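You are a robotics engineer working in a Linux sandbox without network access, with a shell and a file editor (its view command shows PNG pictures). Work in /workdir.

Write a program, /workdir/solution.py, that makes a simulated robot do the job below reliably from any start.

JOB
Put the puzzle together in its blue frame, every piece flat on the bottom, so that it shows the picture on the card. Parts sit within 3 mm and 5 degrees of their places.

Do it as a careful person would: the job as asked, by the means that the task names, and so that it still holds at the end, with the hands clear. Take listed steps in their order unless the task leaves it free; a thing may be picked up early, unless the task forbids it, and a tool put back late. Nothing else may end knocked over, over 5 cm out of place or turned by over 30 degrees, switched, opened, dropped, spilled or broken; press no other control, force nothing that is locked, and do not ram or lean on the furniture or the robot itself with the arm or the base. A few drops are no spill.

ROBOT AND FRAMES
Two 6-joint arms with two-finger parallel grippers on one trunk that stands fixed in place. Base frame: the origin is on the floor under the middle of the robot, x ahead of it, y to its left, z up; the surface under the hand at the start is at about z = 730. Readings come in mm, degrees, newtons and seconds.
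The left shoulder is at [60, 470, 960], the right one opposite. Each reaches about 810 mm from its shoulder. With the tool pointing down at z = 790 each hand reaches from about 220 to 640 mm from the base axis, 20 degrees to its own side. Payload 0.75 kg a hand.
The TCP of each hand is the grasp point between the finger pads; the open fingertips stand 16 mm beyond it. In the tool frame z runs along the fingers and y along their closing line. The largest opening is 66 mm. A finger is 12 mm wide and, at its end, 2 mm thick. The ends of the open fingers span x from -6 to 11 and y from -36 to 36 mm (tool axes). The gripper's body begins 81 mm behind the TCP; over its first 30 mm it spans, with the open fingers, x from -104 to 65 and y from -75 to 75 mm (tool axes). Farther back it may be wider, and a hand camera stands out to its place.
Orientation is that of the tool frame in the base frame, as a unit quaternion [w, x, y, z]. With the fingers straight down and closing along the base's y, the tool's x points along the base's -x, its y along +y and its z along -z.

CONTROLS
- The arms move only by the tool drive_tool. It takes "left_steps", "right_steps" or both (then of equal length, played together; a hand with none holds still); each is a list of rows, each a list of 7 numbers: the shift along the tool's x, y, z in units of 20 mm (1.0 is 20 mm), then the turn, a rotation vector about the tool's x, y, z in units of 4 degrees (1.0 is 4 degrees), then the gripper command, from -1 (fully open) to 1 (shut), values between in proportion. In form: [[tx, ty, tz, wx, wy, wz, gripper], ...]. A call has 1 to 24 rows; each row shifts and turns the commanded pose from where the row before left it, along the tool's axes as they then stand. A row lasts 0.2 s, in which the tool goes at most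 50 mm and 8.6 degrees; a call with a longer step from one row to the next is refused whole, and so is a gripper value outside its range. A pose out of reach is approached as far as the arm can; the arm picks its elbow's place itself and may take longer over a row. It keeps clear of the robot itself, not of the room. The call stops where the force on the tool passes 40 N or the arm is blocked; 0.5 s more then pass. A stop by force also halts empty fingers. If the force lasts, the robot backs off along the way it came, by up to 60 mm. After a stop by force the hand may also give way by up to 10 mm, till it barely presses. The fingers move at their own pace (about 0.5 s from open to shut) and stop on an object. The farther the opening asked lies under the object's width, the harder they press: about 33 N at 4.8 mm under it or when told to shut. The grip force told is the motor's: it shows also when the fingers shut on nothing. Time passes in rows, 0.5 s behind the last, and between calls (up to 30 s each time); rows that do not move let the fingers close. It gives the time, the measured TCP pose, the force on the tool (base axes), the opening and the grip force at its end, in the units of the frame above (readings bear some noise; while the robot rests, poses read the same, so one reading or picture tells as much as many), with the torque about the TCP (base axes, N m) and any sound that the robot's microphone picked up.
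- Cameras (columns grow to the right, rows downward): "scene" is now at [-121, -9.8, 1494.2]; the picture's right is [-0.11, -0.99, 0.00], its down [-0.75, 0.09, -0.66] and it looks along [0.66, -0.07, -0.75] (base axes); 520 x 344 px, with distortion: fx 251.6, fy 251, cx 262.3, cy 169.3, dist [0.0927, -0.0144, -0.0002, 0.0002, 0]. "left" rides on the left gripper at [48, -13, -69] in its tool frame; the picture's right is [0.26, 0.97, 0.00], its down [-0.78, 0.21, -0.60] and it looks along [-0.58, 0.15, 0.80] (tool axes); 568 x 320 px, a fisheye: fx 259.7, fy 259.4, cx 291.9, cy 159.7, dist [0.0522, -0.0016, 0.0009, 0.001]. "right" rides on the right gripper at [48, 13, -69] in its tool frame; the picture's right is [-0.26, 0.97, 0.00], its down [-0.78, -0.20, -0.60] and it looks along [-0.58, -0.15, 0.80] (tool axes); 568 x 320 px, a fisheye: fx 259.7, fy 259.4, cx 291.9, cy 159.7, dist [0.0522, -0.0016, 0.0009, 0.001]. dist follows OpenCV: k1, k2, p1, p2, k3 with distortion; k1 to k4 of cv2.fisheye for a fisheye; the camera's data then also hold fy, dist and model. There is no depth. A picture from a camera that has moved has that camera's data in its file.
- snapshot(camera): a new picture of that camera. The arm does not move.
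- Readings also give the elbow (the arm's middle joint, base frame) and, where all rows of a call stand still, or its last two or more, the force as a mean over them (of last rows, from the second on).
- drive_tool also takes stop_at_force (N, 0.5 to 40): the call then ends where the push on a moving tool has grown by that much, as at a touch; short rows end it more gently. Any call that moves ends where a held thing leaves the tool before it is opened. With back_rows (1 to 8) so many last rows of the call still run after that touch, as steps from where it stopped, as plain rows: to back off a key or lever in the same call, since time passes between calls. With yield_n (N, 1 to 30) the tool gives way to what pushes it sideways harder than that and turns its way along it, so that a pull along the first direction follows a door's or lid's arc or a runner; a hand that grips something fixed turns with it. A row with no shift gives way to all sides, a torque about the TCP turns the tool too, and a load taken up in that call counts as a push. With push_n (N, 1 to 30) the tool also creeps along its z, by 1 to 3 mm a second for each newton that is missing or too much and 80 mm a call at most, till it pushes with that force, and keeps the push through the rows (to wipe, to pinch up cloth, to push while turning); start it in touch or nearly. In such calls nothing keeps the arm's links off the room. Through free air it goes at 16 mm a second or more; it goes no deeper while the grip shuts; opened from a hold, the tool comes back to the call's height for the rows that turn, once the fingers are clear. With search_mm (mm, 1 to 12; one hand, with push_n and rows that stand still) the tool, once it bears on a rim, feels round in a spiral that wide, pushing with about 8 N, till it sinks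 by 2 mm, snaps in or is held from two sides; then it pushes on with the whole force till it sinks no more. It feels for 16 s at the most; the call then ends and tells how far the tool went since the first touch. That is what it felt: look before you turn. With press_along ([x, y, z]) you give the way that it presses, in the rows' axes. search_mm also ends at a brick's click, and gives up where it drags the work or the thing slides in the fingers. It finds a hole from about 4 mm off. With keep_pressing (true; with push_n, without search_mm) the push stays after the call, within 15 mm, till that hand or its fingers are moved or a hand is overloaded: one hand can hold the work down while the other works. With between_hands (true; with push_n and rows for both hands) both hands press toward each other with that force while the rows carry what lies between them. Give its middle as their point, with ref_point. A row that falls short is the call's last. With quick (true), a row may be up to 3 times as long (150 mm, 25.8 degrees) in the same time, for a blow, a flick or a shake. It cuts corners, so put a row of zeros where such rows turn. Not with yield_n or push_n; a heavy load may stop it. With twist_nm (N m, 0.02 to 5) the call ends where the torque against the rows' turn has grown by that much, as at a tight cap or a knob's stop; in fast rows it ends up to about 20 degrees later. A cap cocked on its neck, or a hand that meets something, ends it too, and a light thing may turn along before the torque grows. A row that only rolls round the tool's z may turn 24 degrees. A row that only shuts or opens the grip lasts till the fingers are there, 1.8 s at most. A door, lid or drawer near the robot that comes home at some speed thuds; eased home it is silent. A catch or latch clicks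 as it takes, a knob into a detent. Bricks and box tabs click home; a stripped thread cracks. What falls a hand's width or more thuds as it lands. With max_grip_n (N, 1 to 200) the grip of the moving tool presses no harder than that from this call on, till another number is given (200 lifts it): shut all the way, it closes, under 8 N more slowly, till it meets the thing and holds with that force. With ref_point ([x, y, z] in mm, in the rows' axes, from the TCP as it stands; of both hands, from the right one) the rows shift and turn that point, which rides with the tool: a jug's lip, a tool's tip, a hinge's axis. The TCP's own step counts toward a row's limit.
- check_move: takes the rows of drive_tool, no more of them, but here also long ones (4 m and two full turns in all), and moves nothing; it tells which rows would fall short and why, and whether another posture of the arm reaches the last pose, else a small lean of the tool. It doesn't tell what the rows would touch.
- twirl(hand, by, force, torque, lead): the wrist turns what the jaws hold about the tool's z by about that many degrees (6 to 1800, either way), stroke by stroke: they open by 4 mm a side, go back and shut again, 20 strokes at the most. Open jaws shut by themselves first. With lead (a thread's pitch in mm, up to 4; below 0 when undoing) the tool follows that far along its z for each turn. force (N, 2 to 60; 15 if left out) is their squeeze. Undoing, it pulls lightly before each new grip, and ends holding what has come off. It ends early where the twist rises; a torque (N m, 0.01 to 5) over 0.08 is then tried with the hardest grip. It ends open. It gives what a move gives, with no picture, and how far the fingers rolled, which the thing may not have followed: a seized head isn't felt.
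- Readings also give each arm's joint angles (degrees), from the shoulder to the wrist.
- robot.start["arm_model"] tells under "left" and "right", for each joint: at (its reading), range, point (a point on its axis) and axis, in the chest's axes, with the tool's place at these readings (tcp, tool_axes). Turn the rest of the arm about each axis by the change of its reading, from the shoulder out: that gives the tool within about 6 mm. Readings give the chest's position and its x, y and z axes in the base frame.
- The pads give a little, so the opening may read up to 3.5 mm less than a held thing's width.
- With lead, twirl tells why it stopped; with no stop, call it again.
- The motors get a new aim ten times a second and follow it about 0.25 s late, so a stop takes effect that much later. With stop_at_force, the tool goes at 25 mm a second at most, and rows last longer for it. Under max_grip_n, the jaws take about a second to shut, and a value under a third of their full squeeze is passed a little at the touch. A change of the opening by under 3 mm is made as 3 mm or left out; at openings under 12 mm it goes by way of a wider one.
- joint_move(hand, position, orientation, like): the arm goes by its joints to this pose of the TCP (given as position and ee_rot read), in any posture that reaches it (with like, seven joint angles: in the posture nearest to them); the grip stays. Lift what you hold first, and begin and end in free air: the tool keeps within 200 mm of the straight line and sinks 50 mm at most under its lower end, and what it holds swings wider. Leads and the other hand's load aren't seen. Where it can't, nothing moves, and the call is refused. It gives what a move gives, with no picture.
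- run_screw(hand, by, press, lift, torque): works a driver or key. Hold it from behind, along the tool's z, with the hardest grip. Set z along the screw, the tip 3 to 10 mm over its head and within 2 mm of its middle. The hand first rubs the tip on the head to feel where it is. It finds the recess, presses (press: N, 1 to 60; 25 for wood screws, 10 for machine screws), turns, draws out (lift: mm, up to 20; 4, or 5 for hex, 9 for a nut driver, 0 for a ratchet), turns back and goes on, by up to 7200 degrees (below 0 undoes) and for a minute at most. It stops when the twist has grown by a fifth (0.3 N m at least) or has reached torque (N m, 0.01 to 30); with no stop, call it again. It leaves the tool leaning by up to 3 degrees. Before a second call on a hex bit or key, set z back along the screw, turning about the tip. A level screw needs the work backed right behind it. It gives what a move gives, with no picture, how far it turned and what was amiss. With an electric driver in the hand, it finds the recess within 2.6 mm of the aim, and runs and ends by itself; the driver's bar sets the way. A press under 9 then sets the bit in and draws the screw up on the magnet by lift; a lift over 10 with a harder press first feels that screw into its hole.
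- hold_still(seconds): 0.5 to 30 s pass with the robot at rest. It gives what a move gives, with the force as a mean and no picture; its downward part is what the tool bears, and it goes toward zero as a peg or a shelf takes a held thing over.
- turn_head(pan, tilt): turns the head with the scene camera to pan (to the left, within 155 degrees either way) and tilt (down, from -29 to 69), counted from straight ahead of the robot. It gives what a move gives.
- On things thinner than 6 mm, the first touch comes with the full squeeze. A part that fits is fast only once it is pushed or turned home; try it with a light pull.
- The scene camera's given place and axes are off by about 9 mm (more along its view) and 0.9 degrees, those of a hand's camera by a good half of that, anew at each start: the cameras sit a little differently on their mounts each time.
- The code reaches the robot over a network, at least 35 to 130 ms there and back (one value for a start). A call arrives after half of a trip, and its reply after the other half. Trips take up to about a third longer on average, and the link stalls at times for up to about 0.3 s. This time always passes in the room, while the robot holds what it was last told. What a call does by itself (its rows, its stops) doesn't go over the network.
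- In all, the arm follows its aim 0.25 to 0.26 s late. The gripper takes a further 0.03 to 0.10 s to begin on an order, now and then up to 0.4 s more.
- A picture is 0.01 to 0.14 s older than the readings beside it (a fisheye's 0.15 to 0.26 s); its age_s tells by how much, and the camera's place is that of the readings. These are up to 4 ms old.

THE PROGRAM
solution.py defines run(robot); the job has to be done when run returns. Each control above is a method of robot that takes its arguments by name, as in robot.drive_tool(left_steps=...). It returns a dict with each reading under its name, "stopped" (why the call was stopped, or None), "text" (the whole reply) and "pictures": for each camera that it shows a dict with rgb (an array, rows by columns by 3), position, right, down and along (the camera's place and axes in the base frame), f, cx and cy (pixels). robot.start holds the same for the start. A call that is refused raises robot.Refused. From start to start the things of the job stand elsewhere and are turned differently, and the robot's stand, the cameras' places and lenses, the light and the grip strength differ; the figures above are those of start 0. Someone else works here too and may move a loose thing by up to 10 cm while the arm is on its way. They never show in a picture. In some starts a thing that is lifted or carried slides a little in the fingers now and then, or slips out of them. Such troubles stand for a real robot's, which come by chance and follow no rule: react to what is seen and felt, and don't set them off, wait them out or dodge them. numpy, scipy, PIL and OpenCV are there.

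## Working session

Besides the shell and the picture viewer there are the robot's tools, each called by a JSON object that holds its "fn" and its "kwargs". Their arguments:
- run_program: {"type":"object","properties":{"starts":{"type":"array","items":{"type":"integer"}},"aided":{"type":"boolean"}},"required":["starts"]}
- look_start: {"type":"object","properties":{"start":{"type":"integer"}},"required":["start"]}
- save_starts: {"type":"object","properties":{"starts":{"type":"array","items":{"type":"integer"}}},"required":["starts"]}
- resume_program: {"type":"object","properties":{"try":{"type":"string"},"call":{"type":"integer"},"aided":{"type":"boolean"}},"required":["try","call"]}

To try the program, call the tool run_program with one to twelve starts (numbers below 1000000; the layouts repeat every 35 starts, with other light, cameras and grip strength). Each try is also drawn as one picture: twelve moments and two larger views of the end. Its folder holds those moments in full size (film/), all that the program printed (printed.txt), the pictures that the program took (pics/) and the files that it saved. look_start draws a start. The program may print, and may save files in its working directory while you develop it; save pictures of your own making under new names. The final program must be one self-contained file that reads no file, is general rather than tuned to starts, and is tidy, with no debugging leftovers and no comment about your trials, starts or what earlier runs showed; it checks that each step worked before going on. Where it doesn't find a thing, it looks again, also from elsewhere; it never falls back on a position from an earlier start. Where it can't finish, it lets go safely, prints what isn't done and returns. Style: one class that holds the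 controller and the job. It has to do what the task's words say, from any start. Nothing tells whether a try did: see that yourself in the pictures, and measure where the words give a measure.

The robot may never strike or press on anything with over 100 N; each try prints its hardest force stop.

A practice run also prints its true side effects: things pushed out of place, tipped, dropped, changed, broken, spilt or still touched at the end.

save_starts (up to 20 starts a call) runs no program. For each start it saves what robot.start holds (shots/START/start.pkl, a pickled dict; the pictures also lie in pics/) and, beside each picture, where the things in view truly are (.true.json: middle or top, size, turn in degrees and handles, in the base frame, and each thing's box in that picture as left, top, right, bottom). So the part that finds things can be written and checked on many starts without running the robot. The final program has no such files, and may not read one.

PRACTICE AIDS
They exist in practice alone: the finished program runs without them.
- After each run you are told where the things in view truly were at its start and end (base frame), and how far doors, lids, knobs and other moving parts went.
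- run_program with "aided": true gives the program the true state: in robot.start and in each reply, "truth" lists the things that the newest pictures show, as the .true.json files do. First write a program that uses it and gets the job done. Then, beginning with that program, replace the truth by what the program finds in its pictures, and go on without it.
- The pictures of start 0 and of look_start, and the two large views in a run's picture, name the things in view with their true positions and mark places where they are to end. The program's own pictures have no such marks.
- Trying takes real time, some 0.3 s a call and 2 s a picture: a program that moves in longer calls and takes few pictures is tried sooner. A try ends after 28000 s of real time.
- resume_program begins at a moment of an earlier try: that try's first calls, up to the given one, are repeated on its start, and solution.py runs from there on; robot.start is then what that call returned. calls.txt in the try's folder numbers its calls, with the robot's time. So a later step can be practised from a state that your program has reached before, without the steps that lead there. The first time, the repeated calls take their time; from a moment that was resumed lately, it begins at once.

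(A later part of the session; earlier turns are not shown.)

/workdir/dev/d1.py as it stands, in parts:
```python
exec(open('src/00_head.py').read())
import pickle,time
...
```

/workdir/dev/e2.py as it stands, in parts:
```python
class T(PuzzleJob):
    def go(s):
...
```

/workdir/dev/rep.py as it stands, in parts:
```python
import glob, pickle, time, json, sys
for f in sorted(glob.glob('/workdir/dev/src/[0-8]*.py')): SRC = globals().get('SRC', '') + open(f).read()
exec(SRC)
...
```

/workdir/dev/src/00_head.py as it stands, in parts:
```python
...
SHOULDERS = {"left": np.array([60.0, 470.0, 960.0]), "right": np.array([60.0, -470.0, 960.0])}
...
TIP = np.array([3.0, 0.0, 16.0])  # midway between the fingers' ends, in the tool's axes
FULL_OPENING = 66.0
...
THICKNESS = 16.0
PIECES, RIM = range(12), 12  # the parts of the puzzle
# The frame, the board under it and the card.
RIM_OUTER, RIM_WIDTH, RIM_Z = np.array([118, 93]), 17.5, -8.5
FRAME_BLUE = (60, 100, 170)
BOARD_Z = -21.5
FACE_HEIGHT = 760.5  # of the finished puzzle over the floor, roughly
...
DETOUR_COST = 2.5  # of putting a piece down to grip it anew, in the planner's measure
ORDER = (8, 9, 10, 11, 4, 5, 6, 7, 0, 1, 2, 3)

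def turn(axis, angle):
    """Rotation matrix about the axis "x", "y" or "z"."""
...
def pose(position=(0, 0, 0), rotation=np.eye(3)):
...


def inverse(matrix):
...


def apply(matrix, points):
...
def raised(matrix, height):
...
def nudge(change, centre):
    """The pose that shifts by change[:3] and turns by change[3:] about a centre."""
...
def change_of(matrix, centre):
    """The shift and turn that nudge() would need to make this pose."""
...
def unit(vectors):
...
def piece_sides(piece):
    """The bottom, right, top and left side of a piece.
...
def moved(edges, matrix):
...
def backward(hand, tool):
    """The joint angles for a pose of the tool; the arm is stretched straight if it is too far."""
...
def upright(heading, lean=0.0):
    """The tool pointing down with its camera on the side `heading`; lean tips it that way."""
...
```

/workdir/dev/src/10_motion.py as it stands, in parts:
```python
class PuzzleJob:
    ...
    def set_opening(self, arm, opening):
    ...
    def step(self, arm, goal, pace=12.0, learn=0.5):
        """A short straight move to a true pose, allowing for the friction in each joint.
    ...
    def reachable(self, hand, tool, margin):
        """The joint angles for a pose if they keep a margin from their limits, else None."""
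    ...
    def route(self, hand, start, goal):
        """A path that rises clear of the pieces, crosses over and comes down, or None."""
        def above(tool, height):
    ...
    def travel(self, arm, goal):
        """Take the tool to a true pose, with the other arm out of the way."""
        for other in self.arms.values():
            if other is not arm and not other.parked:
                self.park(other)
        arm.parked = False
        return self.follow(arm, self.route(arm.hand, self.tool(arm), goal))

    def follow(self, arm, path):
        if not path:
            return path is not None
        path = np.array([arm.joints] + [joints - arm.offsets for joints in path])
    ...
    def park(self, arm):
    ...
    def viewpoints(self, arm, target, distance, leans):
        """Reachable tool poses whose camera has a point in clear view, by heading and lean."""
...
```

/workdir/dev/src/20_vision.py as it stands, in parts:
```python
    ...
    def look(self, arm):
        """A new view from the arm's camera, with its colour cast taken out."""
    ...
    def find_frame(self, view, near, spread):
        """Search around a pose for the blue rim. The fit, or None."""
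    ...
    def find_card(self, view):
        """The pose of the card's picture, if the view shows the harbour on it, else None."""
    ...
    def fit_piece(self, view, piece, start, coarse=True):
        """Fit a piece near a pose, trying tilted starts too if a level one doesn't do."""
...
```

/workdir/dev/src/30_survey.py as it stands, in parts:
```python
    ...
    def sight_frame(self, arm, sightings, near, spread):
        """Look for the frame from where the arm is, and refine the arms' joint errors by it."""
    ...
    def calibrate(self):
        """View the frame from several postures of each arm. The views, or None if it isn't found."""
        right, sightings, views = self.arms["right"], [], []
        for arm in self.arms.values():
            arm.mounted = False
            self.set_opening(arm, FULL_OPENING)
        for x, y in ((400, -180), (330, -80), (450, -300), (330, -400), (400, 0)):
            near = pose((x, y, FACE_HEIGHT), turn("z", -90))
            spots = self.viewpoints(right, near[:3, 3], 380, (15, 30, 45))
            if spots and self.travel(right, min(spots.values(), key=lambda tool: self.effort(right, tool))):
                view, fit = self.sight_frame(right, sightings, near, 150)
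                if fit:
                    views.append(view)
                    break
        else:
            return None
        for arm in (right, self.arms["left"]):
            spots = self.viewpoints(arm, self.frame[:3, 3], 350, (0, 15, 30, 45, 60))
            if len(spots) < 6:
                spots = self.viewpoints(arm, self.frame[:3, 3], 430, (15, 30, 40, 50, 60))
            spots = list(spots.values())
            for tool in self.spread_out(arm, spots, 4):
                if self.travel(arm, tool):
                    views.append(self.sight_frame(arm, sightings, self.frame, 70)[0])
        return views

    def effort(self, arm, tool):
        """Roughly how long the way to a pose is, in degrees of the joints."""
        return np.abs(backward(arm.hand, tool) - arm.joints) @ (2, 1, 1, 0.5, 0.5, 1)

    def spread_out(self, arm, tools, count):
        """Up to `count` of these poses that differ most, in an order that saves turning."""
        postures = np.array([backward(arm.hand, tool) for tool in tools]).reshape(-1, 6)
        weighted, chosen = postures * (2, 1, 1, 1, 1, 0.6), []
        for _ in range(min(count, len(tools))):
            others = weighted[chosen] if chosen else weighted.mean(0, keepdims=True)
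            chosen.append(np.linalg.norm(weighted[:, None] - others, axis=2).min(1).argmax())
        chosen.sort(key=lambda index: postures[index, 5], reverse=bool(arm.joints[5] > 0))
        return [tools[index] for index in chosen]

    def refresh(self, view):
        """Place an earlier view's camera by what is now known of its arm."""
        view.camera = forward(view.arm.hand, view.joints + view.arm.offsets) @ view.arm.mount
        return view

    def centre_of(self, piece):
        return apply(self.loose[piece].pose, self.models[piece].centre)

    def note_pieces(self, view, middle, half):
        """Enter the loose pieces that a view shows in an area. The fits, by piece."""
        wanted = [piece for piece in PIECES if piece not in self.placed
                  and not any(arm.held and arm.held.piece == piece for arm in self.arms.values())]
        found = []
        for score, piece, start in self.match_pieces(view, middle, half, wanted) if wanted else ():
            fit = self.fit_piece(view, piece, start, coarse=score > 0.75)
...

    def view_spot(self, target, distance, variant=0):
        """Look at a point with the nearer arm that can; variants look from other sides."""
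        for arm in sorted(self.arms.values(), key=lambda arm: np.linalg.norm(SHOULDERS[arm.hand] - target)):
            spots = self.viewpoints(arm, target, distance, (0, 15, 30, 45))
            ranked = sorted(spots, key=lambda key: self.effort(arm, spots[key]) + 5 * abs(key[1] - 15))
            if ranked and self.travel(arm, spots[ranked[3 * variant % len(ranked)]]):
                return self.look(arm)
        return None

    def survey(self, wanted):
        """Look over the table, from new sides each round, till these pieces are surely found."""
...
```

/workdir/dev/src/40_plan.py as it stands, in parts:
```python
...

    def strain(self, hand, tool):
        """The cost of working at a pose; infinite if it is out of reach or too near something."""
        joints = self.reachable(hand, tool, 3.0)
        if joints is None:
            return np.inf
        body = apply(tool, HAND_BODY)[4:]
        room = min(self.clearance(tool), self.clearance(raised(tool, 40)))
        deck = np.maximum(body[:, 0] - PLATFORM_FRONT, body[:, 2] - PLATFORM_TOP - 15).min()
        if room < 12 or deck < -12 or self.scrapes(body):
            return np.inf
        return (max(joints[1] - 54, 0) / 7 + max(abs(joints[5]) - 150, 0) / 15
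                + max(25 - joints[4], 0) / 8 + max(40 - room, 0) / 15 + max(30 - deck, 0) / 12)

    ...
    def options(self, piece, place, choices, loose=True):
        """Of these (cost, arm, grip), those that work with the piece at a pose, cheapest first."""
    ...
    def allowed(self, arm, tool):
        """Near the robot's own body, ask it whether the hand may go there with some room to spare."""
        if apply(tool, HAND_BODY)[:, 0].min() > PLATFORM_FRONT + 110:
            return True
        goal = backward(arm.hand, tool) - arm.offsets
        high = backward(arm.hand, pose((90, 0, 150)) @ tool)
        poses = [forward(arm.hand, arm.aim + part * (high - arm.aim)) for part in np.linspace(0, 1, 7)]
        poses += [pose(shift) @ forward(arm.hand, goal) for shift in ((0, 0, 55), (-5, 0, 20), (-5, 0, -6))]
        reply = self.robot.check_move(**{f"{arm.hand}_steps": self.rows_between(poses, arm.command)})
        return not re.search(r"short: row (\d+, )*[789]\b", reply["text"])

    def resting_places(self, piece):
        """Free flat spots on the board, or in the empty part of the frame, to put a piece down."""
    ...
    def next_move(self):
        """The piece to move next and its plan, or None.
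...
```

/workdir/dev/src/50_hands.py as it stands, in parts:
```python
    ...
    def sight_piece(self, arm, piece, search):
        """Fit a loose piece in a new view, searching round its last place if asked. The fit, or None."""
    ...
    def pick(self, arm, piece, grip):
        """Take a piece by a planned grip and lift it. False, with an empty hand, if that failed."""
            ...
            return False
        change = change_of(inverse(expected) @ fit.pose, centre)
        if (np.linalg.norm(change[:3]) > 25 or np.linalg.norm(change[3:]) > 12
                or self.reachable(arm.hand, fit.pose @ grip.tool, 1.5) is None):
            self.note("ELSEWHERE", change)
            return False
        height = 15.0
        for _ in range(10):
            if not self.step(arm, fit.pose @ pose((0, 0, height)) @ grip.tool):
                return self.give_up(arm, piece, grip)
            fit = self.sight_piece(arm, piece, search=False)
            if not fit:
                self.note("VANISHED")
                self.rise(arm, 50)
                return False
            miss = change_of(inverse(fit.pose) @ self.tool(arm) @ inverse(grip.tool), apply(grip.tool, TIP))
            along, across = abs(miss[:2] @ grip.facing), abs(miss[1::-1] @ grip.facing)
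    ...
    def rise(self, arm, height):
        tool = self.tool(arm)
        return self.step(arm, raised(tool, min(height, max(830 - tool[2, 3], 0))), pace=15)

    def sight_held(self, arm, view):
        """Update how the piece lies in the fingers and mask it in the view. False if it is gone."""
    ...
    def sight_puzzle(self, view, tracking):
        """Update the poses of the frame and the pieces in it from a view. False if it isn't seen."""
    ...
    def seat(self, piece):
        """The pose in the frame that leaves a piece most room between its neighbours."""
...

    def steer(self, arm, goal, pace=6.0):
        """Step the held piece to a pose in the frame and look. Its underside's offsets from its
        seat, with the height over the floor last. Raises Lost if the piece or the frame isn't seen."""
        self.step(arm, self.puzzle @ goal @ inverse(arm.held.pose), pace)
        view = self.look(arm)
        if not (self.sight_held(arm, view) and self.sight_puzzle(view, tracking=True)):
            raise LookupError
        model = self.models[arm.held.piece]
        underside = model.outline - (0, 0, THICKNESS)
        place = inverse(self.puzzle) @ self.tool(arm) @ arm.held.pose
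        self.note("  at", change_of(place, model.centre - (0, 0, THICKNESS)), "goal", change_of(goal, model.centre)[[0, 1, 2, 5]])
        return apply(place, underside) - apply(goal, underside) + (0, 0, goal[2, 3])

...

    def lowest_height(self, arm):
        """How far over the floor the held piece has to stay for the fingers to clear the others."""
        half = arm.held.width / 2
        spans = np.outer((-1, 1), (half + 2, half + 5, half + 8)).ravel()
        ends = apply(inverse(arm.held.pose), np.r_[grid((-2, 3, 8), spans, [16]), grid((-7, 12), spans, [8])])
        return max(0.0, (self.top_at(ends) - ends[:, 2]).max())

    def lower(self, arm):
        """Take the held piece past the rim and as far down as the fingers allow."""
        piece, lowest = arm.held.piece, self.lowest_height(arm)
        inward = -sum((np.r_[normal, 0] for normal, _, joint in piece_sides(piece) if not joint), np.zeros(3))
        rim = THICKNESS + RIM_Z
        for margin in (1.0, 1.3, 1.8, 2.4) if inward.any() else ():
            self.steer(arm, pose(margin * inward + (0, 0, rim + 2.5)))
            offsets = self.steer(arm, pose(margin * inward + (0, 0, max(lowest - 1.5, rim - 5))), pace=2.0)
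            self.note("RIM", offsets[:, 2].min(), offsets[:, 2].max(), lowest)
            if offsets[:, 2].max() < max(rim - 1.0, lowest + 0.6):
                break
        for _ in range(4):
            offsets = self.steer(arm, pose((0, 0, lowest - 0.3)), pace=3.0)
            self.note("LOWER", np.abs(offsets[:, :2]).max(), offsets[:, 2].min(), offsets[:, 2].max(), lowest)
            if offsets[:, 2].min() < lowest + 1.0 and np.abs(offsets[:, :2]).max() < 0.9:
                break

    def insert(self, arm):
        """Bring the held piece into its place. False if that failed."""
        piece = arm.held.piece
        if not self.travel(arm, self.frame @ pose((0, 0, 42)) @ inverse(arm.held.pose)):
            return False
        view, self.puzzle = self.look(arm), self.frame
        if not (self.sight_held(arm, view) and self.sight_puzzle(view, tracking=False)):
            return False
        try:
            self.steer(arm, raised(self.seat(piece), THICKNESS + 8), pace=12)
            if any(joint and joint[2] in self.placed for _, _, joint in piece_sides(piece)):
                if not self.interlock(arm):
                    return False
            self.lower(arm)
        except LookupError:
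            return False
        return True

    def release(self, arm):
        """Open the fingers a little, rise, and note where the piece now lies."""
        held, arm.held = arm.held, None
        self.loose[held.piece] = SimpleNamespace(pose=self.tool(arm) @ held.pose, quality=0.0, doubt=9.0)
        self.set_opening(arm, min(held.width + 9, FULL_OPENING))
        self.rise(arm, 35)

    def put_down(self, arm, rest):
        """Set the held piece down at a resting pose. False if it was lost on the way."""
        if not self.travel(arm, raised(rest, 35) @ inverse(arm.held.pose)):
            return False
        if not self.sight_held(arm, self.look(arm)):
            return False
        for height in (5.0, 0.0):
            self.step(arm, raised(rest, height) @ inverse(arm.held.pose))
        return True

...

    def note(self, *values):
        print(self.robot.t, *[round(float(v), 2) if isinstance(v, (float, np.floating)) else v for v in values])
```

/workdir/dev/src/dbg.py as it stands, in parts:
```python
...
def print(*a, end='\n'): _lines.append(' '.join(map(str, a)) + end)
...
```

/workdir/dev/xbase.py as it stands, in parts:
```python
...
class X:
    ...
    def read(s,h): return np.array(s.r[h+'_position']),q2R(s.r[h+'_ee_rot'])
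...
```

```bash
cd /workdir/dev; cat > ed.py <<'E'
def sub(p,a,b):
    s=open(p).read(); assert s.count(a)>=1,(p,a); open(p,'w').write(s.replace(a,b))
def between(p,a,b,new):
    s=open(p).read(); i=s.index(a); j=s.index(b,i) if b else len(s); open(p,'w').write(s[:i]+new+s[j:])
H,M,V,S,P,D,J=['/workdir/dev/src/'+f for f in ('00_head.py','10_motion.py','20_vision.py','30_survey.py','40_plan.py','50_hands.py','60_job.py')]
E
python - <<'E'
from ed import *
sub(H,'17.5, -8.5','17.5, -8.7'); sub(H,'BOARD_Z = -21.5','BOARD_Z = -21.7')
sub(M,'''        """Take the tool to a true pose, with the other arm out of the way."""
        for other in self.arms.values():
            if other is not arm and not other.parked:
                self.park(other)
        arm.parked = False
        return self.follow(arm, self.route(arm.hand, self.tool(arm), goal))
''','''        """Take the tool to a true pose, with the other arm out of the way."""
        self.make_way(arm)
        arm.parked = False
        return self.follow(arm, self.route(arm.hand, self.tool(arm), goal))

    def make_way(self, arm):
        for other in self.arms.values():
            if other is not arm and not other.parked:
                self.park(other)
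''')
sub(P,'''        goal = backward(arm.hand, tool) - arm.offsets
''','''        self.make_way(arm)
        goal = backward(arm.hand, tool) - arm.offsets
''')
sub(D,"min(height, max(830 - tool[2, 3], 0))), pace=15)","min(height, max(830 - tool[2, 3], 0))), pace=15, learn=0)")
sub(D,"if not self.step(arm, fit.pose @ pose((0, 0, height)) @ grip.tool):","if not self.step(arm, fit.pose @ pose((0, 0, height)) @ grip.tool, pace=8):")
between(D,"    def steer(","    def lowest_height",'''    def held_place(self, arm):
        return inverse(self.puzzle) @ self.tool(arm) @ arm.held.pose

    def steer(self, arm, goal, pace=6.0, learn=0.0):
        """Step the held piece to a pose in the frame and look.

        Gives how far its underside is from there sideways, and its height over the floor, point by
        point. Raises LookupError if the piece or the frame is no longer seen.
        """
        self.step(arm, self.puzzle @ goal @ inverse(arm.held.pose), pace, learn)
        view = self.look(arm)
        if not (self.sight_held(arm, view) and self.sight_puzzle(view, tracking=True)):
            raise LookupError
        model = self.models[arm.held.piece]
        underside = model.outline - (0, 0, THICKNESS)
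        now = apply(self.held_place(arm), underside)
        self.note("  at", change_of(self.held_place(arm), model.centre - (0, 0, THICKNESS)), "goal", change_of(goal, model.centre)[[0, 1, 2, 5]])
        return (now - apply(goal, underside))[:, :2], now[:, 2] + THICKNESS

    def interlock(self, arm):
        """Start the held piece into its neighbours. False if it won't go.

        The arm is least exact along its reach, so the piece touches down a little short and slides
        outward till it sinks in.
        """
        def over_seat(sideways, ahead, height):
            return pose((*(sideways * across + ahead * outward), THICKNESS + height)) @ self.seat(arm.held.piece)

        outward = unit((self.tool(arm)[:3, 3] - SHOULDERS[arm.hand]) @ self.frame[:3, :2])
        across = outward[::-1] * (-1, 1)
        for aside in (0, 0, 0, 0.6, -0.6, 0, 1.0, -1.0):
            for attempt in range(4):
                misses, heights = self.steer(arm, over_seat(aside, -1.8, 3.0), learn=0.5)
                if (abs(misses @ across).max() < 0.7 + 0.1 * attempt and abs(misses @ outward).max() < 1.5
                        and heights.max() < THICKNESS + 5.5):
                    break
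            for ahead in (1.5, 0.0):
                heights = self.steer(arm, over_seat(aside, ahead, -5.0), pace=0.8)[1]
                self.note("SWEEP", ahead, heights.min(), heights.max())
                if heights.max() < THICKNESS - 1.2:
                    return True
            self.steer(arm, raised(self.held_place(arm), 8.0))
        return False

''')
between(D,"    def lower(","    def insert",'''    def lower(self, arm):
        """Take the held piece past the rim and as far down as the fingers allow."""
        lowest, rim = self.lowest_height(arm), THICKNESS + RIM_Z
        inward = -sum((normal for normal, _, joint in piece_sides(arm.held.piece) if not joint), np.zeros(2))
        for margin in (0.8, 1.2, 1.8, 2.4) if inward.any() else ():
            self.steer(arm, pose((*margin * inward, rim + 2.5)), learn=0.25)
            heights = self.steer(arm, pose((*margin * inward, max(lowest - 2, rim - 5))), pace=2.0)[1]
            self.note("RIM", heights.min(), heights.max(), lowest)
            if heights.max() < max(rim - 0.8, lowest + 0.6):
                break
        for _ in range(3):
            misses, heights = self.steer(arm, pose((0, 0, lowest - 0.3)), pace=3.0, learn=0.25)
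            self.note("LOWER", abs(misses).max(), heights.min(), heights.max(), lowest)
            if heights.min() < lowest + 1.0 and abs(misses).max() < 1.0:
                break

''')
between(D,"    def insert(","    def release",'''    def hover(self, arm):
        """Carry the held piece over its place and sight the frame, seeking it anew if it has moved."""
        for _ in range(3):
            goal = self.frame @ inverse(arm.held.pose)
            if self.strain(arm.hand, goal, margin=1.0) == np.inf or not self.travel(arm, raised(goal, 42)):
                return False
            view, self.puzzle = self.look(arm), self.frame
            if not self.sight_held(arm, view):
                return False
            if self.sight_puzzle(view, tracking=False):
                return True
            if not self.relocate(arm):
                return False
        return False

    def insert(self, arm):
        """Bring the held piece into its place. False if that failed."""
        piece = arm.held.piece
        if not self.hover(arm):
            return False
        try:
            self.steer(arm, raised(self.seat(piece), THICKNESS + 9), pace=10, learn=0.7)
            if any(joint and joint[2] in self.placed for _, _, joint in piece_sides(piece)):
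                if not self.interlock(arm):
                    return False
            self.lower(arm)
        except LookupError:
            return False
        return True

''')
sub(D,"self.step(arm, raised(rest, height) @ inverse(arm.held.pose))","self.step(arm, raised(rest, height) @ inverse(arm.held.pose), learn=0.5 * (height > 0))")
sub(P,"def strain(self, hand, tool):","def strain(self, hand, tool, margin=3.0):")
sub(P,"self.reachable(hand, tool, 3.0)","self.reachable(hand, tool, margin)")
between(D,"\n    def note(",None,"")
between(S,"        for arm in (right, self.arms[\"left\"]):","    def effort",'''        for arm in (right, self.arms["left"]):
            spots = self.viewpoints(arm, self.frame[:3, 3], 350, (0, 15, 30, 45, 60))
            if len(spots) < 6:
                spots = self.viewpoints(arm, self.frame[:3, 3], 430, (15, 30, 40, 50, 60))
            for tool in self.spread_out(arm, list(spots.values()), 4):
                if self.travel(arm, tool):
                    views.append(self.sight_frame(arm, sightings, self.frame, 70)[0])
            self.seek_card(views)
        return [self.refresh(view) for view in views]

    def seek_card(self, views):
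        """Find the card in these views, or else in new ones of the room behind the frame."""
        for view in views:
            if self.card is None:
                self.card = self.find_card(self.refresh(view))
        for aside, variant in itertools.product((0, 150, -150), (0, 1)):
            if self.card is None:
                view = self.view_spot(apply(self.frame, (aside, 300, 60)), 400, variant, (45, 60, 75))
                self.card = self.find_card(view) if view else None

    def relocate(self, arm):
        """Find the frame again after it has been moved. False if it isn't found."""
        spots = self.viewpoints(arm, self.frame[:3, 3], 330, (0, 15, 30, 45))
        for tool in sorted(spots.values(), key=lambda tool: self.effort(arm, tool))[:9:3]:
            if not self.travel(arm, tool):
                continue
            view = self.look(arm)
            if arm.held and not self.sight_held(arm, view):
                return False
            fit = self.find_frame(view, self.frame, 120)
            if fit:
                x, y, _, _, _, yaw = change_of(inverse(self.frame) @ fit.pose, np.zeros(3))
                self.note("RELOCATED", x, y, yaw)
                self.frame = self.frame @ pose((x, y, 0), turn("z", yaw))
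                return True
        return False

''')
sub(S,"def view_spot(self, target, distance, variant=0):","def view_spot(self, target, distance, variant=0, leans=(0, 15, 30, 45)):")
sub(S,"spots = self.viewpoints(arm, target, distance, (0, 15, 30, 45))","spots = self.viewpoints(arm, target, distance, leans)")
open(J,'w').write('''
    # ---- Checking ----

    def sight_seat(self, view, piece, guess):
        """Fit a piece at its place in the frame, or else near a guess, and book it as placed if it
        lies flat there, otherwise as loose. Its pose in the frame, or None if it isn't seen."""
        self.placed.pop(piece, None)
        self.loose.pop(piece, None)
        fit = self.fit_piece(view, piece, self.puzzle, coarse=False)
        if fit.support < 0.65:
            fit = max(fit, self.fit_piece(view, piece, guess), key=lambda each: each.support)
        if fit.support < 0.45:
            self.note("SEAT unseen", piece, fit.support)
            return None
        model, place = self.models[piece], inverse(self.puzzle) @ fit.pose
        change = change_of(place, model.centre)
        self.note("SEAT", piece, change, fit.support, apply(place, model.outline)[:, 2].max())
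        if apply(place, model.outline)[:, 2].max() < 2.0 and abs(change[[0, 1, 5]]).max() < 5:
            self.placed[piece] = nudge(change * (1, 1, 0, 0, 0, 1), model.centre)
        else:
            self.loose[piece] = SimpleNamespace(pose=fit.pose, quality=1.0 + 0.3 * fit.support, doubt=0.0)
        return place

    def press(self, piece, place):
        """Press a piece down with shut fingers and push it toward its seat. The arm used, or None."""
        model = self.models[piece]
        spot = model.centre + np.r_[np.clip(place[2, :2] * 150, -9, 9), 0]
        rotations = [upright(heading, lean) for heading in range(0, 360, 45) for lean in (5, 15, 25)]
        touches = [(abs(rotation[2, 0]) * 3, arm, SimpleNamespace(tool=pose(spot - rotation @ TIP, rotation)))
                   for arm in self.arms.values() for rotation in rotations]
        for _, arm, touch in self.options(piece, self.frame, touches, loose=False)[:4]:
            if self.allowed(arm, self.frame @ touch.tool):
                break
        else:
            return None
        self.set_opening(arm, 0.0)
        self.puzzle, error = self.frame, apply(place, spot) - spot
        if not (self.travel(arm, self.frame @ pose(error + (0, 0, 30)) @ touch.tool)
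                and self.sight_puzzle(self.look(arm), tracking=False)):
            return None
        self.step(arm, self.puzzle @ pose(error + (0, 0, 5)) @ touch.tool)
        self.step(arm, self.puzzle @ pose((*error[:2], -6)) @ touch.tool, pace=2.5, learn=0)
        back = -error[:2] * min(2.5 / (np.linalg.norm(error[:2]) + 0.1), 1.5)
        self.step(arm, self.puzzle @ pose((*back, -6)) @ touch.tool, pace=1.5, learn=0)
        self.rise(arm, 40)
        self.set_opening(arm, FULL_OPENING)
        return arm

    def settle(self, arm, piece):
        """Check a piece that was just let go in the frame, and press it home if it stands proud."""
        guess = self.loose[piece].pose
        for attempt in range(3):
            view = self.look(arm)
            place = self.sight_seat(view, piece, guess) if self.sight_puzzle(view, False) else None
            if place is None:
                return self.recover(piece, apply(guess, self.models[piece].centre))
            change = change_of(place, self.models[piece].centre)
            if piece in self.placed or attempt == 2 or abs(change[[0, 1, 5]]).max() > 4 or change[2] > 10:
                return
            self.note("PRESS", piece)
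            guess, arm = self.puzzle @ place, self.press(piece, place)
            if not arm:
                return

    def recover(self, piece, spot):
        """Look for a piece that went astray near a spot."""
        self.note("RECOVER", piece, spot)
        self.loose.pop(piece, None)
        for variant in range(3):
            view = self.view_spot(np.r_[spot[:2], FACE_HEIGHT], 230, variant)
            if view and piece in self.note_pieces(view, spot[:2], (150, 150)):
                return

    def inspect(self):
        """Measure the whole puzzle from above. Each piece's shift and turn from its place."""
        errors = {}
        for aside in (-50, 50):
            view, self.puzzle = self.view_spot(apply(self.frame, (aside, 0, 0)), 170, leans=(15, 25)), self.frame
            if view and self.sight_puzzle(view, tracking=False):
                for piece in list(self.placed):
                    centre = self.models[piece].centre
                    if centre[0] * aside > 0:
                        place = self.sight_seat(view, piece, self.puzzle @ self.placed[piece])
                        if piece in self.placed:
                            errors[piece] = change_of(place, centre)
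        return errors

    # ---- The job ----

    def move_piece(self, piece, arm, grip, rest):
        """Take a piece into the frame or to a resting pose, and see what became of it."""
        origin = self.centre_of(piece)
        self.note("== piece", piece, arm.hand, grip.facing, np.degrees(np.arccos(-grip.tool[2, 2])).round(), rest is not None, origin)
        if not self.pick(arm, piece, grip):
            if piece not in self.loose:
                self.recover(piece, origin)
            return
        if rest is None and self.insert(arm):
            self.release(arm)
            return self.settle(arm, piece)
        if rest is None:
            self.note("INSERT FAILED")
            self.failures.append((piece, arm.hand, id(grip)))
            self.rise(arm, 30)
            rest = self.refuge(arm) if self.sight_held(arm, self.look(arm)) else None
        rested = rest is not None and self.put_down(arm, rest)
        spot = self.tool(arm)[:3, 3]
        self.release(arm)
        if not (rested and self.sight_piece(arm, piece, search=False)):
            self.recover(piece, spot)

    def refuge(self, arm):
        """The easiest resting pose for the held piece, or None."""
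        centre = self.models[arm.held.piece].centre
        rests = [pose(spot, turn("z", yaw)) @ pose(-centre)
                 for spot in self.resting_places(arm.held.piece)[::3] for yaw in range(0, 360, 45)]
        tools = [rest @ inverse(arm.held.pose) for rest in rests]
        costs = [self.strain(arm.hand, tool) + self.effort(arm, tool) / 100 for tool in tools]
        for index in np.argsort(costs)[:5]:
            if costs[index] < np.inf and self.allowed(arm, tools[index]):
                return rests[index]
        return None

    def assemble(self):
        """Put in all the pieces. Those that aren't in their places at the end."""
        sought = []
        for _ in range(MOST_MOVES):
            left = [piece for piece in ORDER if piece not in self.placed]
            if not left:
                errors = self.inspect()
                self.note("INSPECT", {k: v[[0, 1, 2, 5]].round(1).tolist() for k, v in errors.items()})
                return []
            if left[0] not in self.loose and sought.count(left[0]) < 2:
                sought.append(left[0])
                self.survey(left[:1])
            move = self.next_move()
            if not move:
                break
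            self.move_piece(move[0], *move[1])
        return [piece for piece in ORDER if piece not in self.placed]

    def run(self):
        views = self.calibrate()
        if not views:
            print("Not done: the blue frame was not found.")
            return
        for view in views:
            self.note_pieces(view, self.frame[:2, 3], (300, 500))
        self.survey(PIECES)
        self.note("frame", self.frame[:3, 3], "card", self.card is not None, {i: round(float(k.quality), 2) for i, k in self.loose.items()})
        left = self.assemble()
        for arm in self.arms.values():
            if not arm.parked:
                self.park(arm)
        print(f"Not done: pieces {left} are not in their places." if left else "The puzzle is complete.")

    def note(self, *values):
        print(self.robot.t, *[round(float(v), 2) if isinstance(v, (float, np.floating)) else v for v in values])
''')
sub(H,"ORDER = (","MOST_MOVES = 45\nORDER = (")
E
echo "def run(robot): spied(robot, PuzzleJob, 'run')" > e0.py; ./mk.sh e0.py
cat > sm.py <<'E'
import sys,glob,re
for n in sys.argv[1:]:
  for d in sorted(glob.glob(f'/workdir/runs/{n}*')):
    L=open(d+'/notes.txt').read().split('\n'); print('#####',d.split('/')[-1]); cur=None; ins=False
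    def flush():
        if cur: print(cur['h'],'picks',cur['p'],'steps',cur['a'],'sw',cur['s'],'rim',cur['r'],'|',cur['seat'],*cur['x'])
    for l in L:
        w=l.split()
        if len(w)<2 or w[0]=='snap': continue
        if w[1]=='==':
            flush(); cur=dict(h=f"{w[0]} P{w[3]} {w[4][0]} {'rest' if 'True' in l else ''}",p=0,a=0,s=0,r=0,seat='',x=[])
        elif w[1]=='frame' and 'card' in l: print(l[:60], 'weak',{k:v for k,v in eval(l[l.index('{'):]).items() if v<1.0},'n',l.count(':'))
        elif w[1] in('frame','shut','LOWER'): pass
        elif w[1]=='held':
            v=list(map(float,l[l.index('[')+1:l.index(']')].split()))
            if max(map(abs,v[:3]))>2 or max(map(abs,v[3:]))>2.5 or float(w[-1])<0.6: cur['x'].append('\n     '+l[:90])
        elif cur is None: print(l[:150])
        elif w[1]=='pick': cur['p']+=1
        elif w[1]=='at': cur['a']+=1
        elif w[1]=='SWEEP': cur['s']+=1
        elif w[1]=='RIM': cur['r']+=1
        elif w[1]=='SEAT' and not cur['seat']: cur['seat']=re.sub(r' +',' ',' '.join(w[3:]))
        elif w[1]=='SEAT' and w[2]!='unseen' and float(w[-1])<1.5 and 'PRESS' not in ''.join(cur['x']): pass
        else: cur['x'].append('\n     '+l[:330 if 'INSPECT' in l else 130])
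    flush()
E
```

```text
(no output)
```

{"fn": "run_program", "kwargs": {"starts": [0,2]}}

```text
start 0: the program ran to its end; ended at 978 s after 966 calls; force stops 30, the hardest at 50 N; side effects: none; picture: runs/018_start0/film.png
truly, at the start (base frame, mm): puzzle piece middle [315.0, 137.0, 747.0], turned -67.0 degrees; puzzle piece middle [325.0, -30.0, 747.0], turned 104.0 degrees; puzzle piece middle [458.0, -497.0, 747.0], turned -57.0 degrees; puzzle piece middle [556.0, -19.0, 747.0], turned 111.0 degrees; puzzle piece middle [569.0, -600.0, 746.0], turned -85.0 degrees; puzzle piece middle [327.0, -506.0, 747.0], turned -90.0 degrees; puzzle piece middle [629.0, 133.0, 743.0], turned -177.0 degrees; puzzle piece middle [414.0, -635.0, 738.0], turned -105.0 degrees; puzzle piece middle [499.0, 127.0, 747.0], turned 86.0 degrees; puzzle piece middle [416.0, 51.0, 747.0], turned -14.0 degrees; puzzle piece middle [605.0, -378.0, 746.0], turned -10.0 degrees; puzzle piece middle [340.0, -427.0, 747.0], turned -103.0 degrees; puzzle frame middle [430.0, -225.0, 745.0], turned -90.0 degrees; cream project board middle [430.0, -225.0, 737.0], turned -90.0 degrees
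truly, at the end (base frame, mm): puzzle piece middle [382.0, -153.0, 752.0], turned -91.0 degrees; puzzle piece middle [432.0, -147.0, 752.0], turned -92.0 degrees; puzzle piece middle [412.0, -35.0, 747.0], turned -155.0 degrees; puzzle piece middle [387.0, -197.0, 752.0], turned -92.0 degrees; puzzle piece middle [432.0, -198.0, 752.0], turned -90.0 degrees; puzzle piece middle [369.0, -49.0, 747.0], turned -152.0 degrees; puzzle piece middle [380.0, -248.0, 752.0], turned -90.0 degrees; puzzle piece middle [431.0, -249.0, 752.0], turned -91.0 degrees; puzzle piece middle [327.0, -81.0, 747.0], turned -148.0 degrees; puzzle piece middle [386.0, -298.0, 752.0], turned -91.0 degrees; puzzle piece middle [431.0, -292.0, 752.0], turned -90.0 degrees; puzzle piece middle [475.0, -299.0, 752.0], turned -91.0 degrees; puzzle frame middle [431.0, -224.0, 745.0], turned -91.0 degrees; cream project board middle [430.0, -225.0, 737.0], turned -90.0 degrees
placed 4 cpu 40 sim 978.4 calls 966

start 2: the program ran to its end; ended at 933 s after 822 calls; force stops 1, the hardest at 40 N; side effects: none; picture: runs/018_start2/film.png
truly, at the start (base frame, mm): puzzle piece middle [273.0, 158.0, 747.0], turned -80.0 degrees; puzzle piece middle [270.0, 46.0, 747.0], turned -176.0 degrees; puzzle piece middle [387.0, -369.0, 747.0], turned 7.0 degrees; puzzle piece middle [518.0, -4.0, 747.0], turned 56.0 degrees; puzzle piece middle [485.0, -453.0, 747.0], turned -96.0 degrees; puzzle piece middle [367.0, -481.0, 747.0], turned 56.0 degrees; puzzle piece middle [364.0, 103.0, 747.0], turned 61.0 degrees; puzzle piece middle [337.0, -580.0, 738.0], turned 89.0 degrees; puzzle piece middle [346.0, 282.0, 738.0], turned -119.0 degrees; puzzle piece middle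 [567.0, 147.0, 744.0], turned 46.0 degrees; puzzle piece middle [541.0, -312.0, 747.0], turned 173.0 degrees; puzzle piece middle [289.0, -338.0, 747.0], turned 0.0 degrees; puzzle frame middle [380.0, -175.0, 745.0], turned -90.0 degrees; cream project board middle [380.0, -175.0, 737.0], turned -90.0 degrees
truly, at the end (base frame, mm): puzzle piece middle [279.0, 159.0, 747.0], turned -78.0 degrees; puzzle piece middle [381.0, -97.0, 752.0], turned -90.0 degrees; puzzle piece middle [432.0, -105.0, 752.0], turned -90.0 degrees; puzzle piece middle [519.0, -4.0, 747.0], turned 56.0 degrees; puzzle piece middle [380.0, -148.0, 752.0], turned -91.0 degrees; puzzle piece middle [425.0, -148.0, 752.0], turned -91.0 degrees; puzzle piece middle [364.0, 103.0, 747.0], turned 61.0 degrees; puzzle piece middle [380.0, -199.0, 752.0], turned -91.0 degrees; puzzle piece middle [431.0, -199.0, 752.0], turned -90.0 degrees; puzzle piece middle [567.0, 148.0, 744.0], turned 46.0 degrees; puzzle piece middle [380.0, -241.0, 752.0], turned -89.0 degrees; puzzle piece middle [424.0, -248.0, 752.0], turned -91.0 degrees
placed 8 cpu 39 sim 933.3 calls 822
```

```bash
cd /workdir/dev; python sm.py 018
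```

```text
##### 018_start0
58.2 frame [ 431.76 -229.31  759.36] card True {1: 1.19, 2:  weak {} n 12
58.2 P8 r  picks 2 steps 4 sw 0 rim 1 | [ 0.49 0.57 0.12 0.5 0.12 -0.25] 0.98 0.37
80.8 P9 r  picks 2 steps 8 sw 1 rim 1 | [-0.24 -0.79 -0.03 -0.02 -0.42 -0.05] 0.78 0.17
113.7 P10 l rest picks 3 steps 0 sw 0 rim 0 | 
140.7 P10 r  picks 6 steps 8 sw 1 rim 1 | [ 1.05 -0.58 -0.01 0.12 0.24 0.18] 0.9 0.15 
     160.9 held [ 0.13 -0.03 -1.73  0.33  3.63 -0.19] 0.95
175.7 P11 r  picks 2 steps 10 sw 1 rim 1 | [-1.6 -0.32 0.22 0.07 -0.19 0.11] 0.8 0.33 
     190.6 held [-0.02  0.08 -1.31 -2.74  0.04  0.02] 0.9
206.1 P4 r  picks 3 steps 4 sw 1 rim 0 |  
     233.6 INSERT FAILED
242.4 P4 r  picks 3 steps 0 sw 0 rim 0 |  
     256.6 RELOCATED 3.0 0.39 0.55 
     261.7 RELOCATED -0.02 -0.34 0.01 
     266.7 RELOCATED 0.03 0.0 -0.05 
     266.7 INSERT FAILED
276.0 P4 r  picks 4 steps 14 sw 1 rim 4 | [ 5.26 -1.23 0.02 0.13 0.1 4.17] 0.94 0.13 
     299.1 held [ 0.04 -0.98  2.08 13.31  0.63 -0.14] 0.92 
     300.8 held [-0.   -0.25  0.49  3.42  0.21  0.1 ] 0.89 
     303.0 held [ 0.01 -1.1   2.12 14.05  0.35  0.18] 0.93 
     304.8 held [ 0.03 -0.31  0.55  4.87  0.54  0.24] 0.93 
     307.0 held [-0.03 -1.19  1.48 14.52 -0.09  0.59] 0.93 
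     308.8 held [-0.04 -0.41  0.7   5.86 -0.23  0.17] 0.92 
     310.9 held [ 0.11 -0.59  1.77 14.17 -0.42  0.48] 0.86 
     STOP  None time_s: 312.0|left_position: [430.9, 420.9, 1030.3]|left_ee_rot: [0.034, 0.348, 0.937, 0.021]|left_ft_force: [1.8, -0.5 
     STOP  None time_s: 312.9|left_position: [430.9, 420.9, 1030.3]|left_ee_rot: [0.034, 0.348, 0.937, 0.021]|left_ft_force: [0.5, 0.2, 
     STOP  None time_s: 313.8|left_position: [430.9, 420.9, 1030.3]|left_ee_rot: [0.034, 0.348, 0.937, 0.021]|left_ft_force: [1.3, -1.5
316.6 P4 r  picks 2 steps 0 sw 0 rim 0 |  
     336.9 INSERT FAILED
346.4 P4 r  picks 4 steps 5 sw 1 rim 1 |  
     375.8 INSERT FAILED
384.3 P4 r  picks 3 steps 9 sw 1 rim 1 | [ 0.46 1.11 -0.2 0.24 -0.02 -0.05] 1.0 -0.04
413.4 P5 r  picks 5 steps 30 sw 11 rim 0 | [ 0.36 -0.79 0.07 0. 0.05 0.29] 0.88 0.1 
     474.8 held [ 0.25  0.01 -0.55  0.07  3.43  0.02] 0.96
488.5 P6 r  picks 4 steps 5 sw 1 rim 0 | [ 0.7 -0.7 -0.15 0.06 -0.33 0.27] 0.78 0.01
517.0 P7 r  picks 3 steps 7 sw 1 rim 1 | [-0.01 0.54 -0.13 -0.26 -0.29 -0.05] 0.73 0.12
553.7 P0 l rest picks 4 steps 0 sw 0 rim 0 | 
580.0 P0 r  picks 2 steps 57 sw 16 rim 0 |  
     612.0 held [ 0.78  0.75  1.88 -5.48  4.41  1.18] 0.9 
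     615.8 held [ 0.03  0.21  1.21 -2.66  2.3   0.17] 0.91 
     STOP  stopped in row 12 (right hand): the force on the tool passed its limit at 40 N (the readings are from after the stop); the c 
     STOP  stopped in row 18 (right hand): the force on the tool passed its limit at 40 N (the readings are from after the stop); the c 
     STOP  stopped in row 15 (right hand): the force on the tool passed its limit at 44 N (the readings are from after the stop); the c 
     STOP  stopped in row 3 (right hand): the force on the tool passed its limit at 40 N (the readings are from after the stop); the co 
     STOP  stopped in row 9 (right hand): the force on the tool passed its limit at 40 N (the readings are from after the stop); the co 
     STOP  stopped in row 11 (right hand): the force on the tool passed its limit at 40 N (the readings are from after the stop); the c 
     STOP  stopped in row 2 (right hand): the force on the tool passed its limit at 43 N (the readings are from after the stop); the co 
     STOP  stopped in row 2 (right hand): the force on the tool passed its limit at 40 N (the readings are from after the stop); the co 
     STOP  stopped in row 4 (right hand): the force on the tool passed its limit at 40 N (the readings are from after the stop); the co 
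     STOP  stopped in row 5 (right hand): the force on the tool passed its limit at 40 N (the readings are from after the stop); the co 
     STOP  stopped in row 2 (right hand): the force on the tool passed its limit at 50 N (the readings are from after the stop); the co 
     STOP  stopped in row 2 (right hand): the force on the tool passed its limit at 40 N (the readings are from after the stop); the co 
     STOP  stopped in row 2 (right hand): the force on the tool passed its limit at 40 N (the readings are from after the stop); the co 
     STOP  stopped in row 2 (right hand): the force on the tool passed its limit at 40 N (the readings are from after the stop); the co 
     STOP  stopped in row 5 (right hand): the force on the tool passed its limit at 40 N (the readings are from after the stop); the co 
     STOP  stopped in row 4 (right hand): the force on the tool passed its limit at 40 N (the readings are from after the stop); the co 
     STOP  stopped in row 2 (right hand): the force on the tool passed its limit at 40 N (the readings are from after the stop); the co 
     STOP  stopped in row 2 (right hand): the force on the tool passed its limit at 40 N (the readings are from after the stop); the co 
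     STOP  stopped in row 2 (right hand): the force on the tool passed its limit at 41 N (the readings are from after the stop); the co 
     STOP  stopped in row 2 (right hand): the force on the tool passed its limit at 40 N (the readings are from after the stop); the co 
     STOP  stopped in row 4 (right hand): the force on the tool passed its limit at 40 N (the readings are from after the stop); the co 
     STOP  stopped in row 5 (right hand): the force on the tool passed its limit at 40 N (the readings are from after the stop); the co 
     STOP  stopped in row 2 (right hand): the force on the tool passed its limit at 40 N (the readings are from after the stop); the co 
     STOP  stopped in row 2 (right hand): the force on the tool passed its limit at 40 N (the readings are from after the stop); the co 
     STOP  stopped in row 2 (right hand): the force on the tool passed its limit at 40 N (the readings are from after the stop); the co 
     STOP  stopped in row 2 (right hand): the force on the tool passed its limit at 40 N (the readings are from after the stop); the co 
     STOP  stopped in row 5 (right hand): the force on the tool passed its limit at 40 N (the readings are from after the stop); the co 
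     STOP  stopped in row 4 (right hand): the force on the tool passed its limit at 40 N (the readings are from after the stop); the co 
     695.5 INSERT FAILED 
     699.3 held [ 0.73 -0.27  0.26  1.53  3.83  0.57] 0.7 
     STOP  stopped in row 2 (right hand): the force on the tool passed its limit at 42 N (the readings are from after the stop); the co 
     STOP  stopped in row 3 (right hand): the force on the tool passed its limit at 46 N (the readings are from after the stop); the co
704.2 P0 r  picks 9 steps 7 sw 1 rim 1 | [ 0.64 0.89 0.32 -0.46 -0.33 0.04] 0.86 0.64 
     731.6 held [-0.   -0.01 -0.04 -0.05  0.13 -0.02] 0.59 
     732.8 held [ 0.    0.01 -0.01  0.04 -0.02  0.  ] 0.59
735.5 P1 r rest picks 4 steps 0 sw 0 rim 0 |  
     756.1 held [ 1.44 -1.26  2.58 -1.08 -0.49  0.28] 0.82
765.8 P1 r  picks 2 steps 9 sw 1 rim 1 | [-0.37 0.2 -0.87 0.31 -0.66 0.24] 0.71 -0.44
810.2 P2 l rest picks 2 steps 0 sw 0 rim 0 |  
     STOP  stopped in row 5 (left hand): the held thing left the tool; the commanded pose is now the measured one time_s: 823.4|left_po 
     825.6 RECOVER 2 [581.47 118.66 812.07]
827.2 P2 l rest picks 3 steps 0 sw 0 rim 0 |  
     837.6 held [-0.28  1.37  2.44  0.93  0.39  0.04] 0.78
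857.0 P2 r  picks 6 steps 20 sw 5 rim 1 | [-0.29 0.02 0.07 -0.11 -0.25 0.3 ] 0.81 0.24 
     881.2 held [ 0.56  0.05 -1.85  0.14  2.7  -0.08] 0.96 
     888.7 held [-0.09 -0.04  0.65  0.29 -2.58 -0.05] 0.89 
     898.4 held [-0.11 -0.01  0.64  0.23 -2.61  0.04] 0.88
917.7 P3 r  picks 0 steps 0 sw 0 rim 0 |  
     922.0 ELSEWHERE [ -6.24 -30.96   0.95   0.34  -0.45  25.74]
922.0 P3 r  picks 2 steps 8 sw 1 rim 1 | [-0.84 1.07 1.89 -0.05 -0.68 -0.32] 0.81 2.21 
     956.1 PRESS 3 
     969.6 SEAT 3 [-0.3   0.31 -0.04  0.88 -0.42 -0.67] 0.74 0.53 
     972.2 SEAT unseen 8 0.24 
     972.2 SEAT unseen 9 0.15 
     972.2 SEAT 4 [ 0.07  1.24  0.45 -0.59 -0.19 -0.92] 0.64 0.87 
     972.2 SEAT 5 [-0.09  1.01 -0.42  0.6  -0.42  0.2 ] 0.57 0.05 
     972.2 SEAT unseen 0 0.23 
     972.2 SEAT 1 [-0.61  0.22 -1.6  -0.97 -0.29 -1.17] 0.65 -1.06 
     975.0 SEAT unseen 10 0.1 
     975.0 SEAT 11 [ 0.36  0.3   0.13  0.19  0.13 -0.73] 0.83 0.27 
     975.0 SEAT unseen 6 0.43 
     975.0 SEAT 7 [-0.03  0.6  -0.09 -4.92 -2.52  0.14] 0.62 3.25 
     975.0 SEAT 2 [-0.43  0.4   1.02  0.31  6.08 -0.42] 0.48 4.98 
     975.0 SEAT 3 [-1.49  0.82  2.34  2.79  1.7  -1.36] 0.6 4.26 
     975.0 INSPECT {4: [0.1, 1.2, 0.5, -0.9], 5: [-0.1, 1.0, -0.4, 0.2], 1: [-0.6, 0.2, -1.6, -1.2], 11: [0.4, 0.3, 0.1, -0.7]} 
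     The puzzle is complete.
##### 018_start2
44.3 frame [ 382.09 -173.96  764.99] card True {11: 1.22, 9: weak {} n 12
44.3 P8 r  picks 2 steps 4 sw 0 rim 1 | [-0.39 -0.16 -0.09 0.08 0.03 -0.04] 0.98 -0.05
71.0 P9 r  picks 2 steps 7 sw 1 rim 1 | [-0.36 -0.28 -0.05 0.1 -0.17 0.87] 0.83 0.07
111.2 P10 l rest picks 3 steps 0 sw 0 rim 0 |  
     125.9 GIVE UP 10
128.7 P10 l rest picks 2 steps 0 sw 0 rim 0 |  
     136.6 GIVE UP 10
139.4 P10 l rest picks 2 steps 0 sw 0 rim 0 |  
     152.6 GIVE UP 10
155.4 P10 l rest picks 2 steps 0 sw 0 rim 0 |  
     169.0 GIVE UP 10
171.8 P10 l rest picks 2 steps 0 sw 0 rim 0 |  
     185.3 GIVE UP 10
188.1 P10 l rest picks 2 steps 0 sw 0 rim 0 |  
     196.2 GIVE UP 10
199.0 P10 l rest picks 2 steps 0 sw 0 rim 0 |  
     207.0 GIVE UP 10
209.8 P10 l rest picks 2 steps 0 sw 0 rim 0 |  
     223.5 GIVE UP 10
226.4 P10 l rest picks 2 steps 0 sw 0 rim 0 |  
     240.1 GIVE UP 10
242.9 P10 l rest picks 3 steps 0 sw 0 rim 0 |  
     252.2 GIVE UP 10
255.0 P10 l rest picks 2 steps 0 sw 0 rim 0 |  
     268.3 GIVE UP 10
271.1 P10 l rest picks 2 steps 0 sw 0 rim 0 |  
     284.3 GIVE UP 10
287.1 P10 l rest picks 2 steps 0 sw 0 rim 0 |  
     300.7 GIVE UP 10
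303.4 P10 l rest picks 2 steps 0 sw 0 rim 0 |  
     311.6 GIVE UP 10
314.5 P10 l rest picks 2 steps 0 sw 0 rim 0 |  
     322.8 GIVE UP 10
325.6 P10 l rest picks 2 steps 0 sw 0 rim 0 |  
     338.7 GIVE UP 10
341.6 P10 l rest picks 2 steps 0 sw 0 rim 0 |  
     STOP  stopped in row 3 (left hand): the held thing left the tool; the commanded pose is now the measured one time_s: 351.1|left_po 
     351.1 GONE 41.3 
     351.1 GIVE UP 10
354.2 P10 l rest picks 0 steps 0 sw 0 rim 0 |  
     357.1 ELSEWHERE [  0.19 -11.63   1.34  -0.43  -0.18  12.31]
357.1 P10 l rest picks 3 steps 0 sw 0 rim 0 |  
     366.2 GIVE UP 10
369.0 P10 l rest picks 2 steps 0 sw 0 rim 0 |  
     383.3 GIVE UP 10
386.1 P10 l rest picks 3 steps 0 sw 0 rim 0 |  
     397.1 GIVE UP 10
399.9 P10 l rest picks 2 steps 0 sw 0 rim 0 |  
     410.3 GIVE UP 10
413.1 P10 l rest picks 2 steps 0 sw 0 rim 0 |  
     423.4 GIVE UP 10
426.2 P10 l rest picks 2 steps 0 sw 0 rim 0 |  
     436.9 GIVE UP 10
439.7 P10 l rest picks 4 steps 0 sw 0 rim 0 |  
     455.4 GIVE UP 10
458.3 P10 l rest picks 3 steps 0 sw 0 rim 0 |  
     472.7 GIVE UP 10
475.5 P10 l rest picks 2 steps 0 sw 0 rim 0 |  
     STOP  stopped in row 1 (left hand): the force on the tool passed its limit at 40 N (the readings are from after the stop); the com 
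     485.5 GIVE UP 10
488.1 P10 l rest picks 3 steps 0 sw 0 rim 0 |  
     499.5 GIVE UP 10
502.3 P10 l rest picks 3 steps 0 sw 0 rim 0 |  
     519.1 held [ 0.19 -2.25  0.21  0.03  0.21  0.35] 0.96
530.8 P10 r  picks 3 steps 9 sw 1 rim 1 | [-0. 0.27 -0.19 0.08 0.28 0.13] 0.86 0.0
575.7 P11 r  picks 2 steps 8 sw 1 rim 1 | [-0.83 -0.72 -0.32 0.5 -0.25 -0.18] 0.82 -0.01
609.6 P4 r  picks 2 steps 13 sw 3 rim 1 | [-0.07 -0.22 0.03 0.14 0.12 -0.1 ] 0.86 0.14 
     631.0 held [ 0.01 -0.18  0.75  3.84 -0.04 -0.12] 0.92 
     633.0 held [-0.   -0.11  0.51  2.77  0.04  0.02] 0.9
649.3 P5 r  picks 4 steps 5 sw 1 rim 0 | [0.99 0.08 3.48 2.62 1.89 1.14] 0.8 5.54 
     678.3 PRESS 5 
     695.2 SEAT 5 [ 0.18  0.9  -0.33  0.99  1.28  0.89] 0.61 0.71
695.2 P6 r  picks 2 steps 7 sw 1 rim 0 | [-0.23 -1.04 2.82 2.65 1.83 -0.07] 0.72 4.78 
     727.6 PRESS 6 
     741.4 SEAT 6 [-0.83  0.13 -0.14 -0.34 -2.19 -0.01] 0.62 0.91
741.4 P7 r  picks 8 steps 0 sw 0 rim 0 |  
     773.8 RELOCATED 2.4 -0.27 -0.31 
     782.3 RELOCATED 0.33 0.2 -0.05 
     790.8 RELOCATED -0.02 0.1 0.12 
     790.8 INSERT FAILED
800.4 P7 r  picks 2 steps 0 sw 0 rim 0 |  
     820.4 INSERT FAILED
830.2 P7 r  picks 2 steps 8 sw 1 rim 1 | [-0.84 -0.23 -0.1 0.17 -0.17 0.75] 0.81 0.06
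862.6 P0 l rest picks 2 steps 0 sw 0 rim 0 |  
     871.6 GIVE UP 0
874.5 P0 l rest picks 2 steps 0 sw 0 rim 0 |  
     882.3 GIVE UP 0
885.0 P0 l rest picks 3 steps 0 sw 0 rim 0 |  
     894.1 GIVE UP 0
896.9 P0 l rest picks 2 steps 0 sw 0 rim 0 |  
     904.6 GIVE UP 0
907.2 P0 l rest picks 2 steps 0 sw 0 rim 0 |  
     915.4 GIVE UP 0
918.0 P0 l rest picks 3 steps 0 sw 0 rim 0 |  
     927.2 GIVE UP 0 
     Not done: pieces [0, 1, 2, 3] are not in their places.
```

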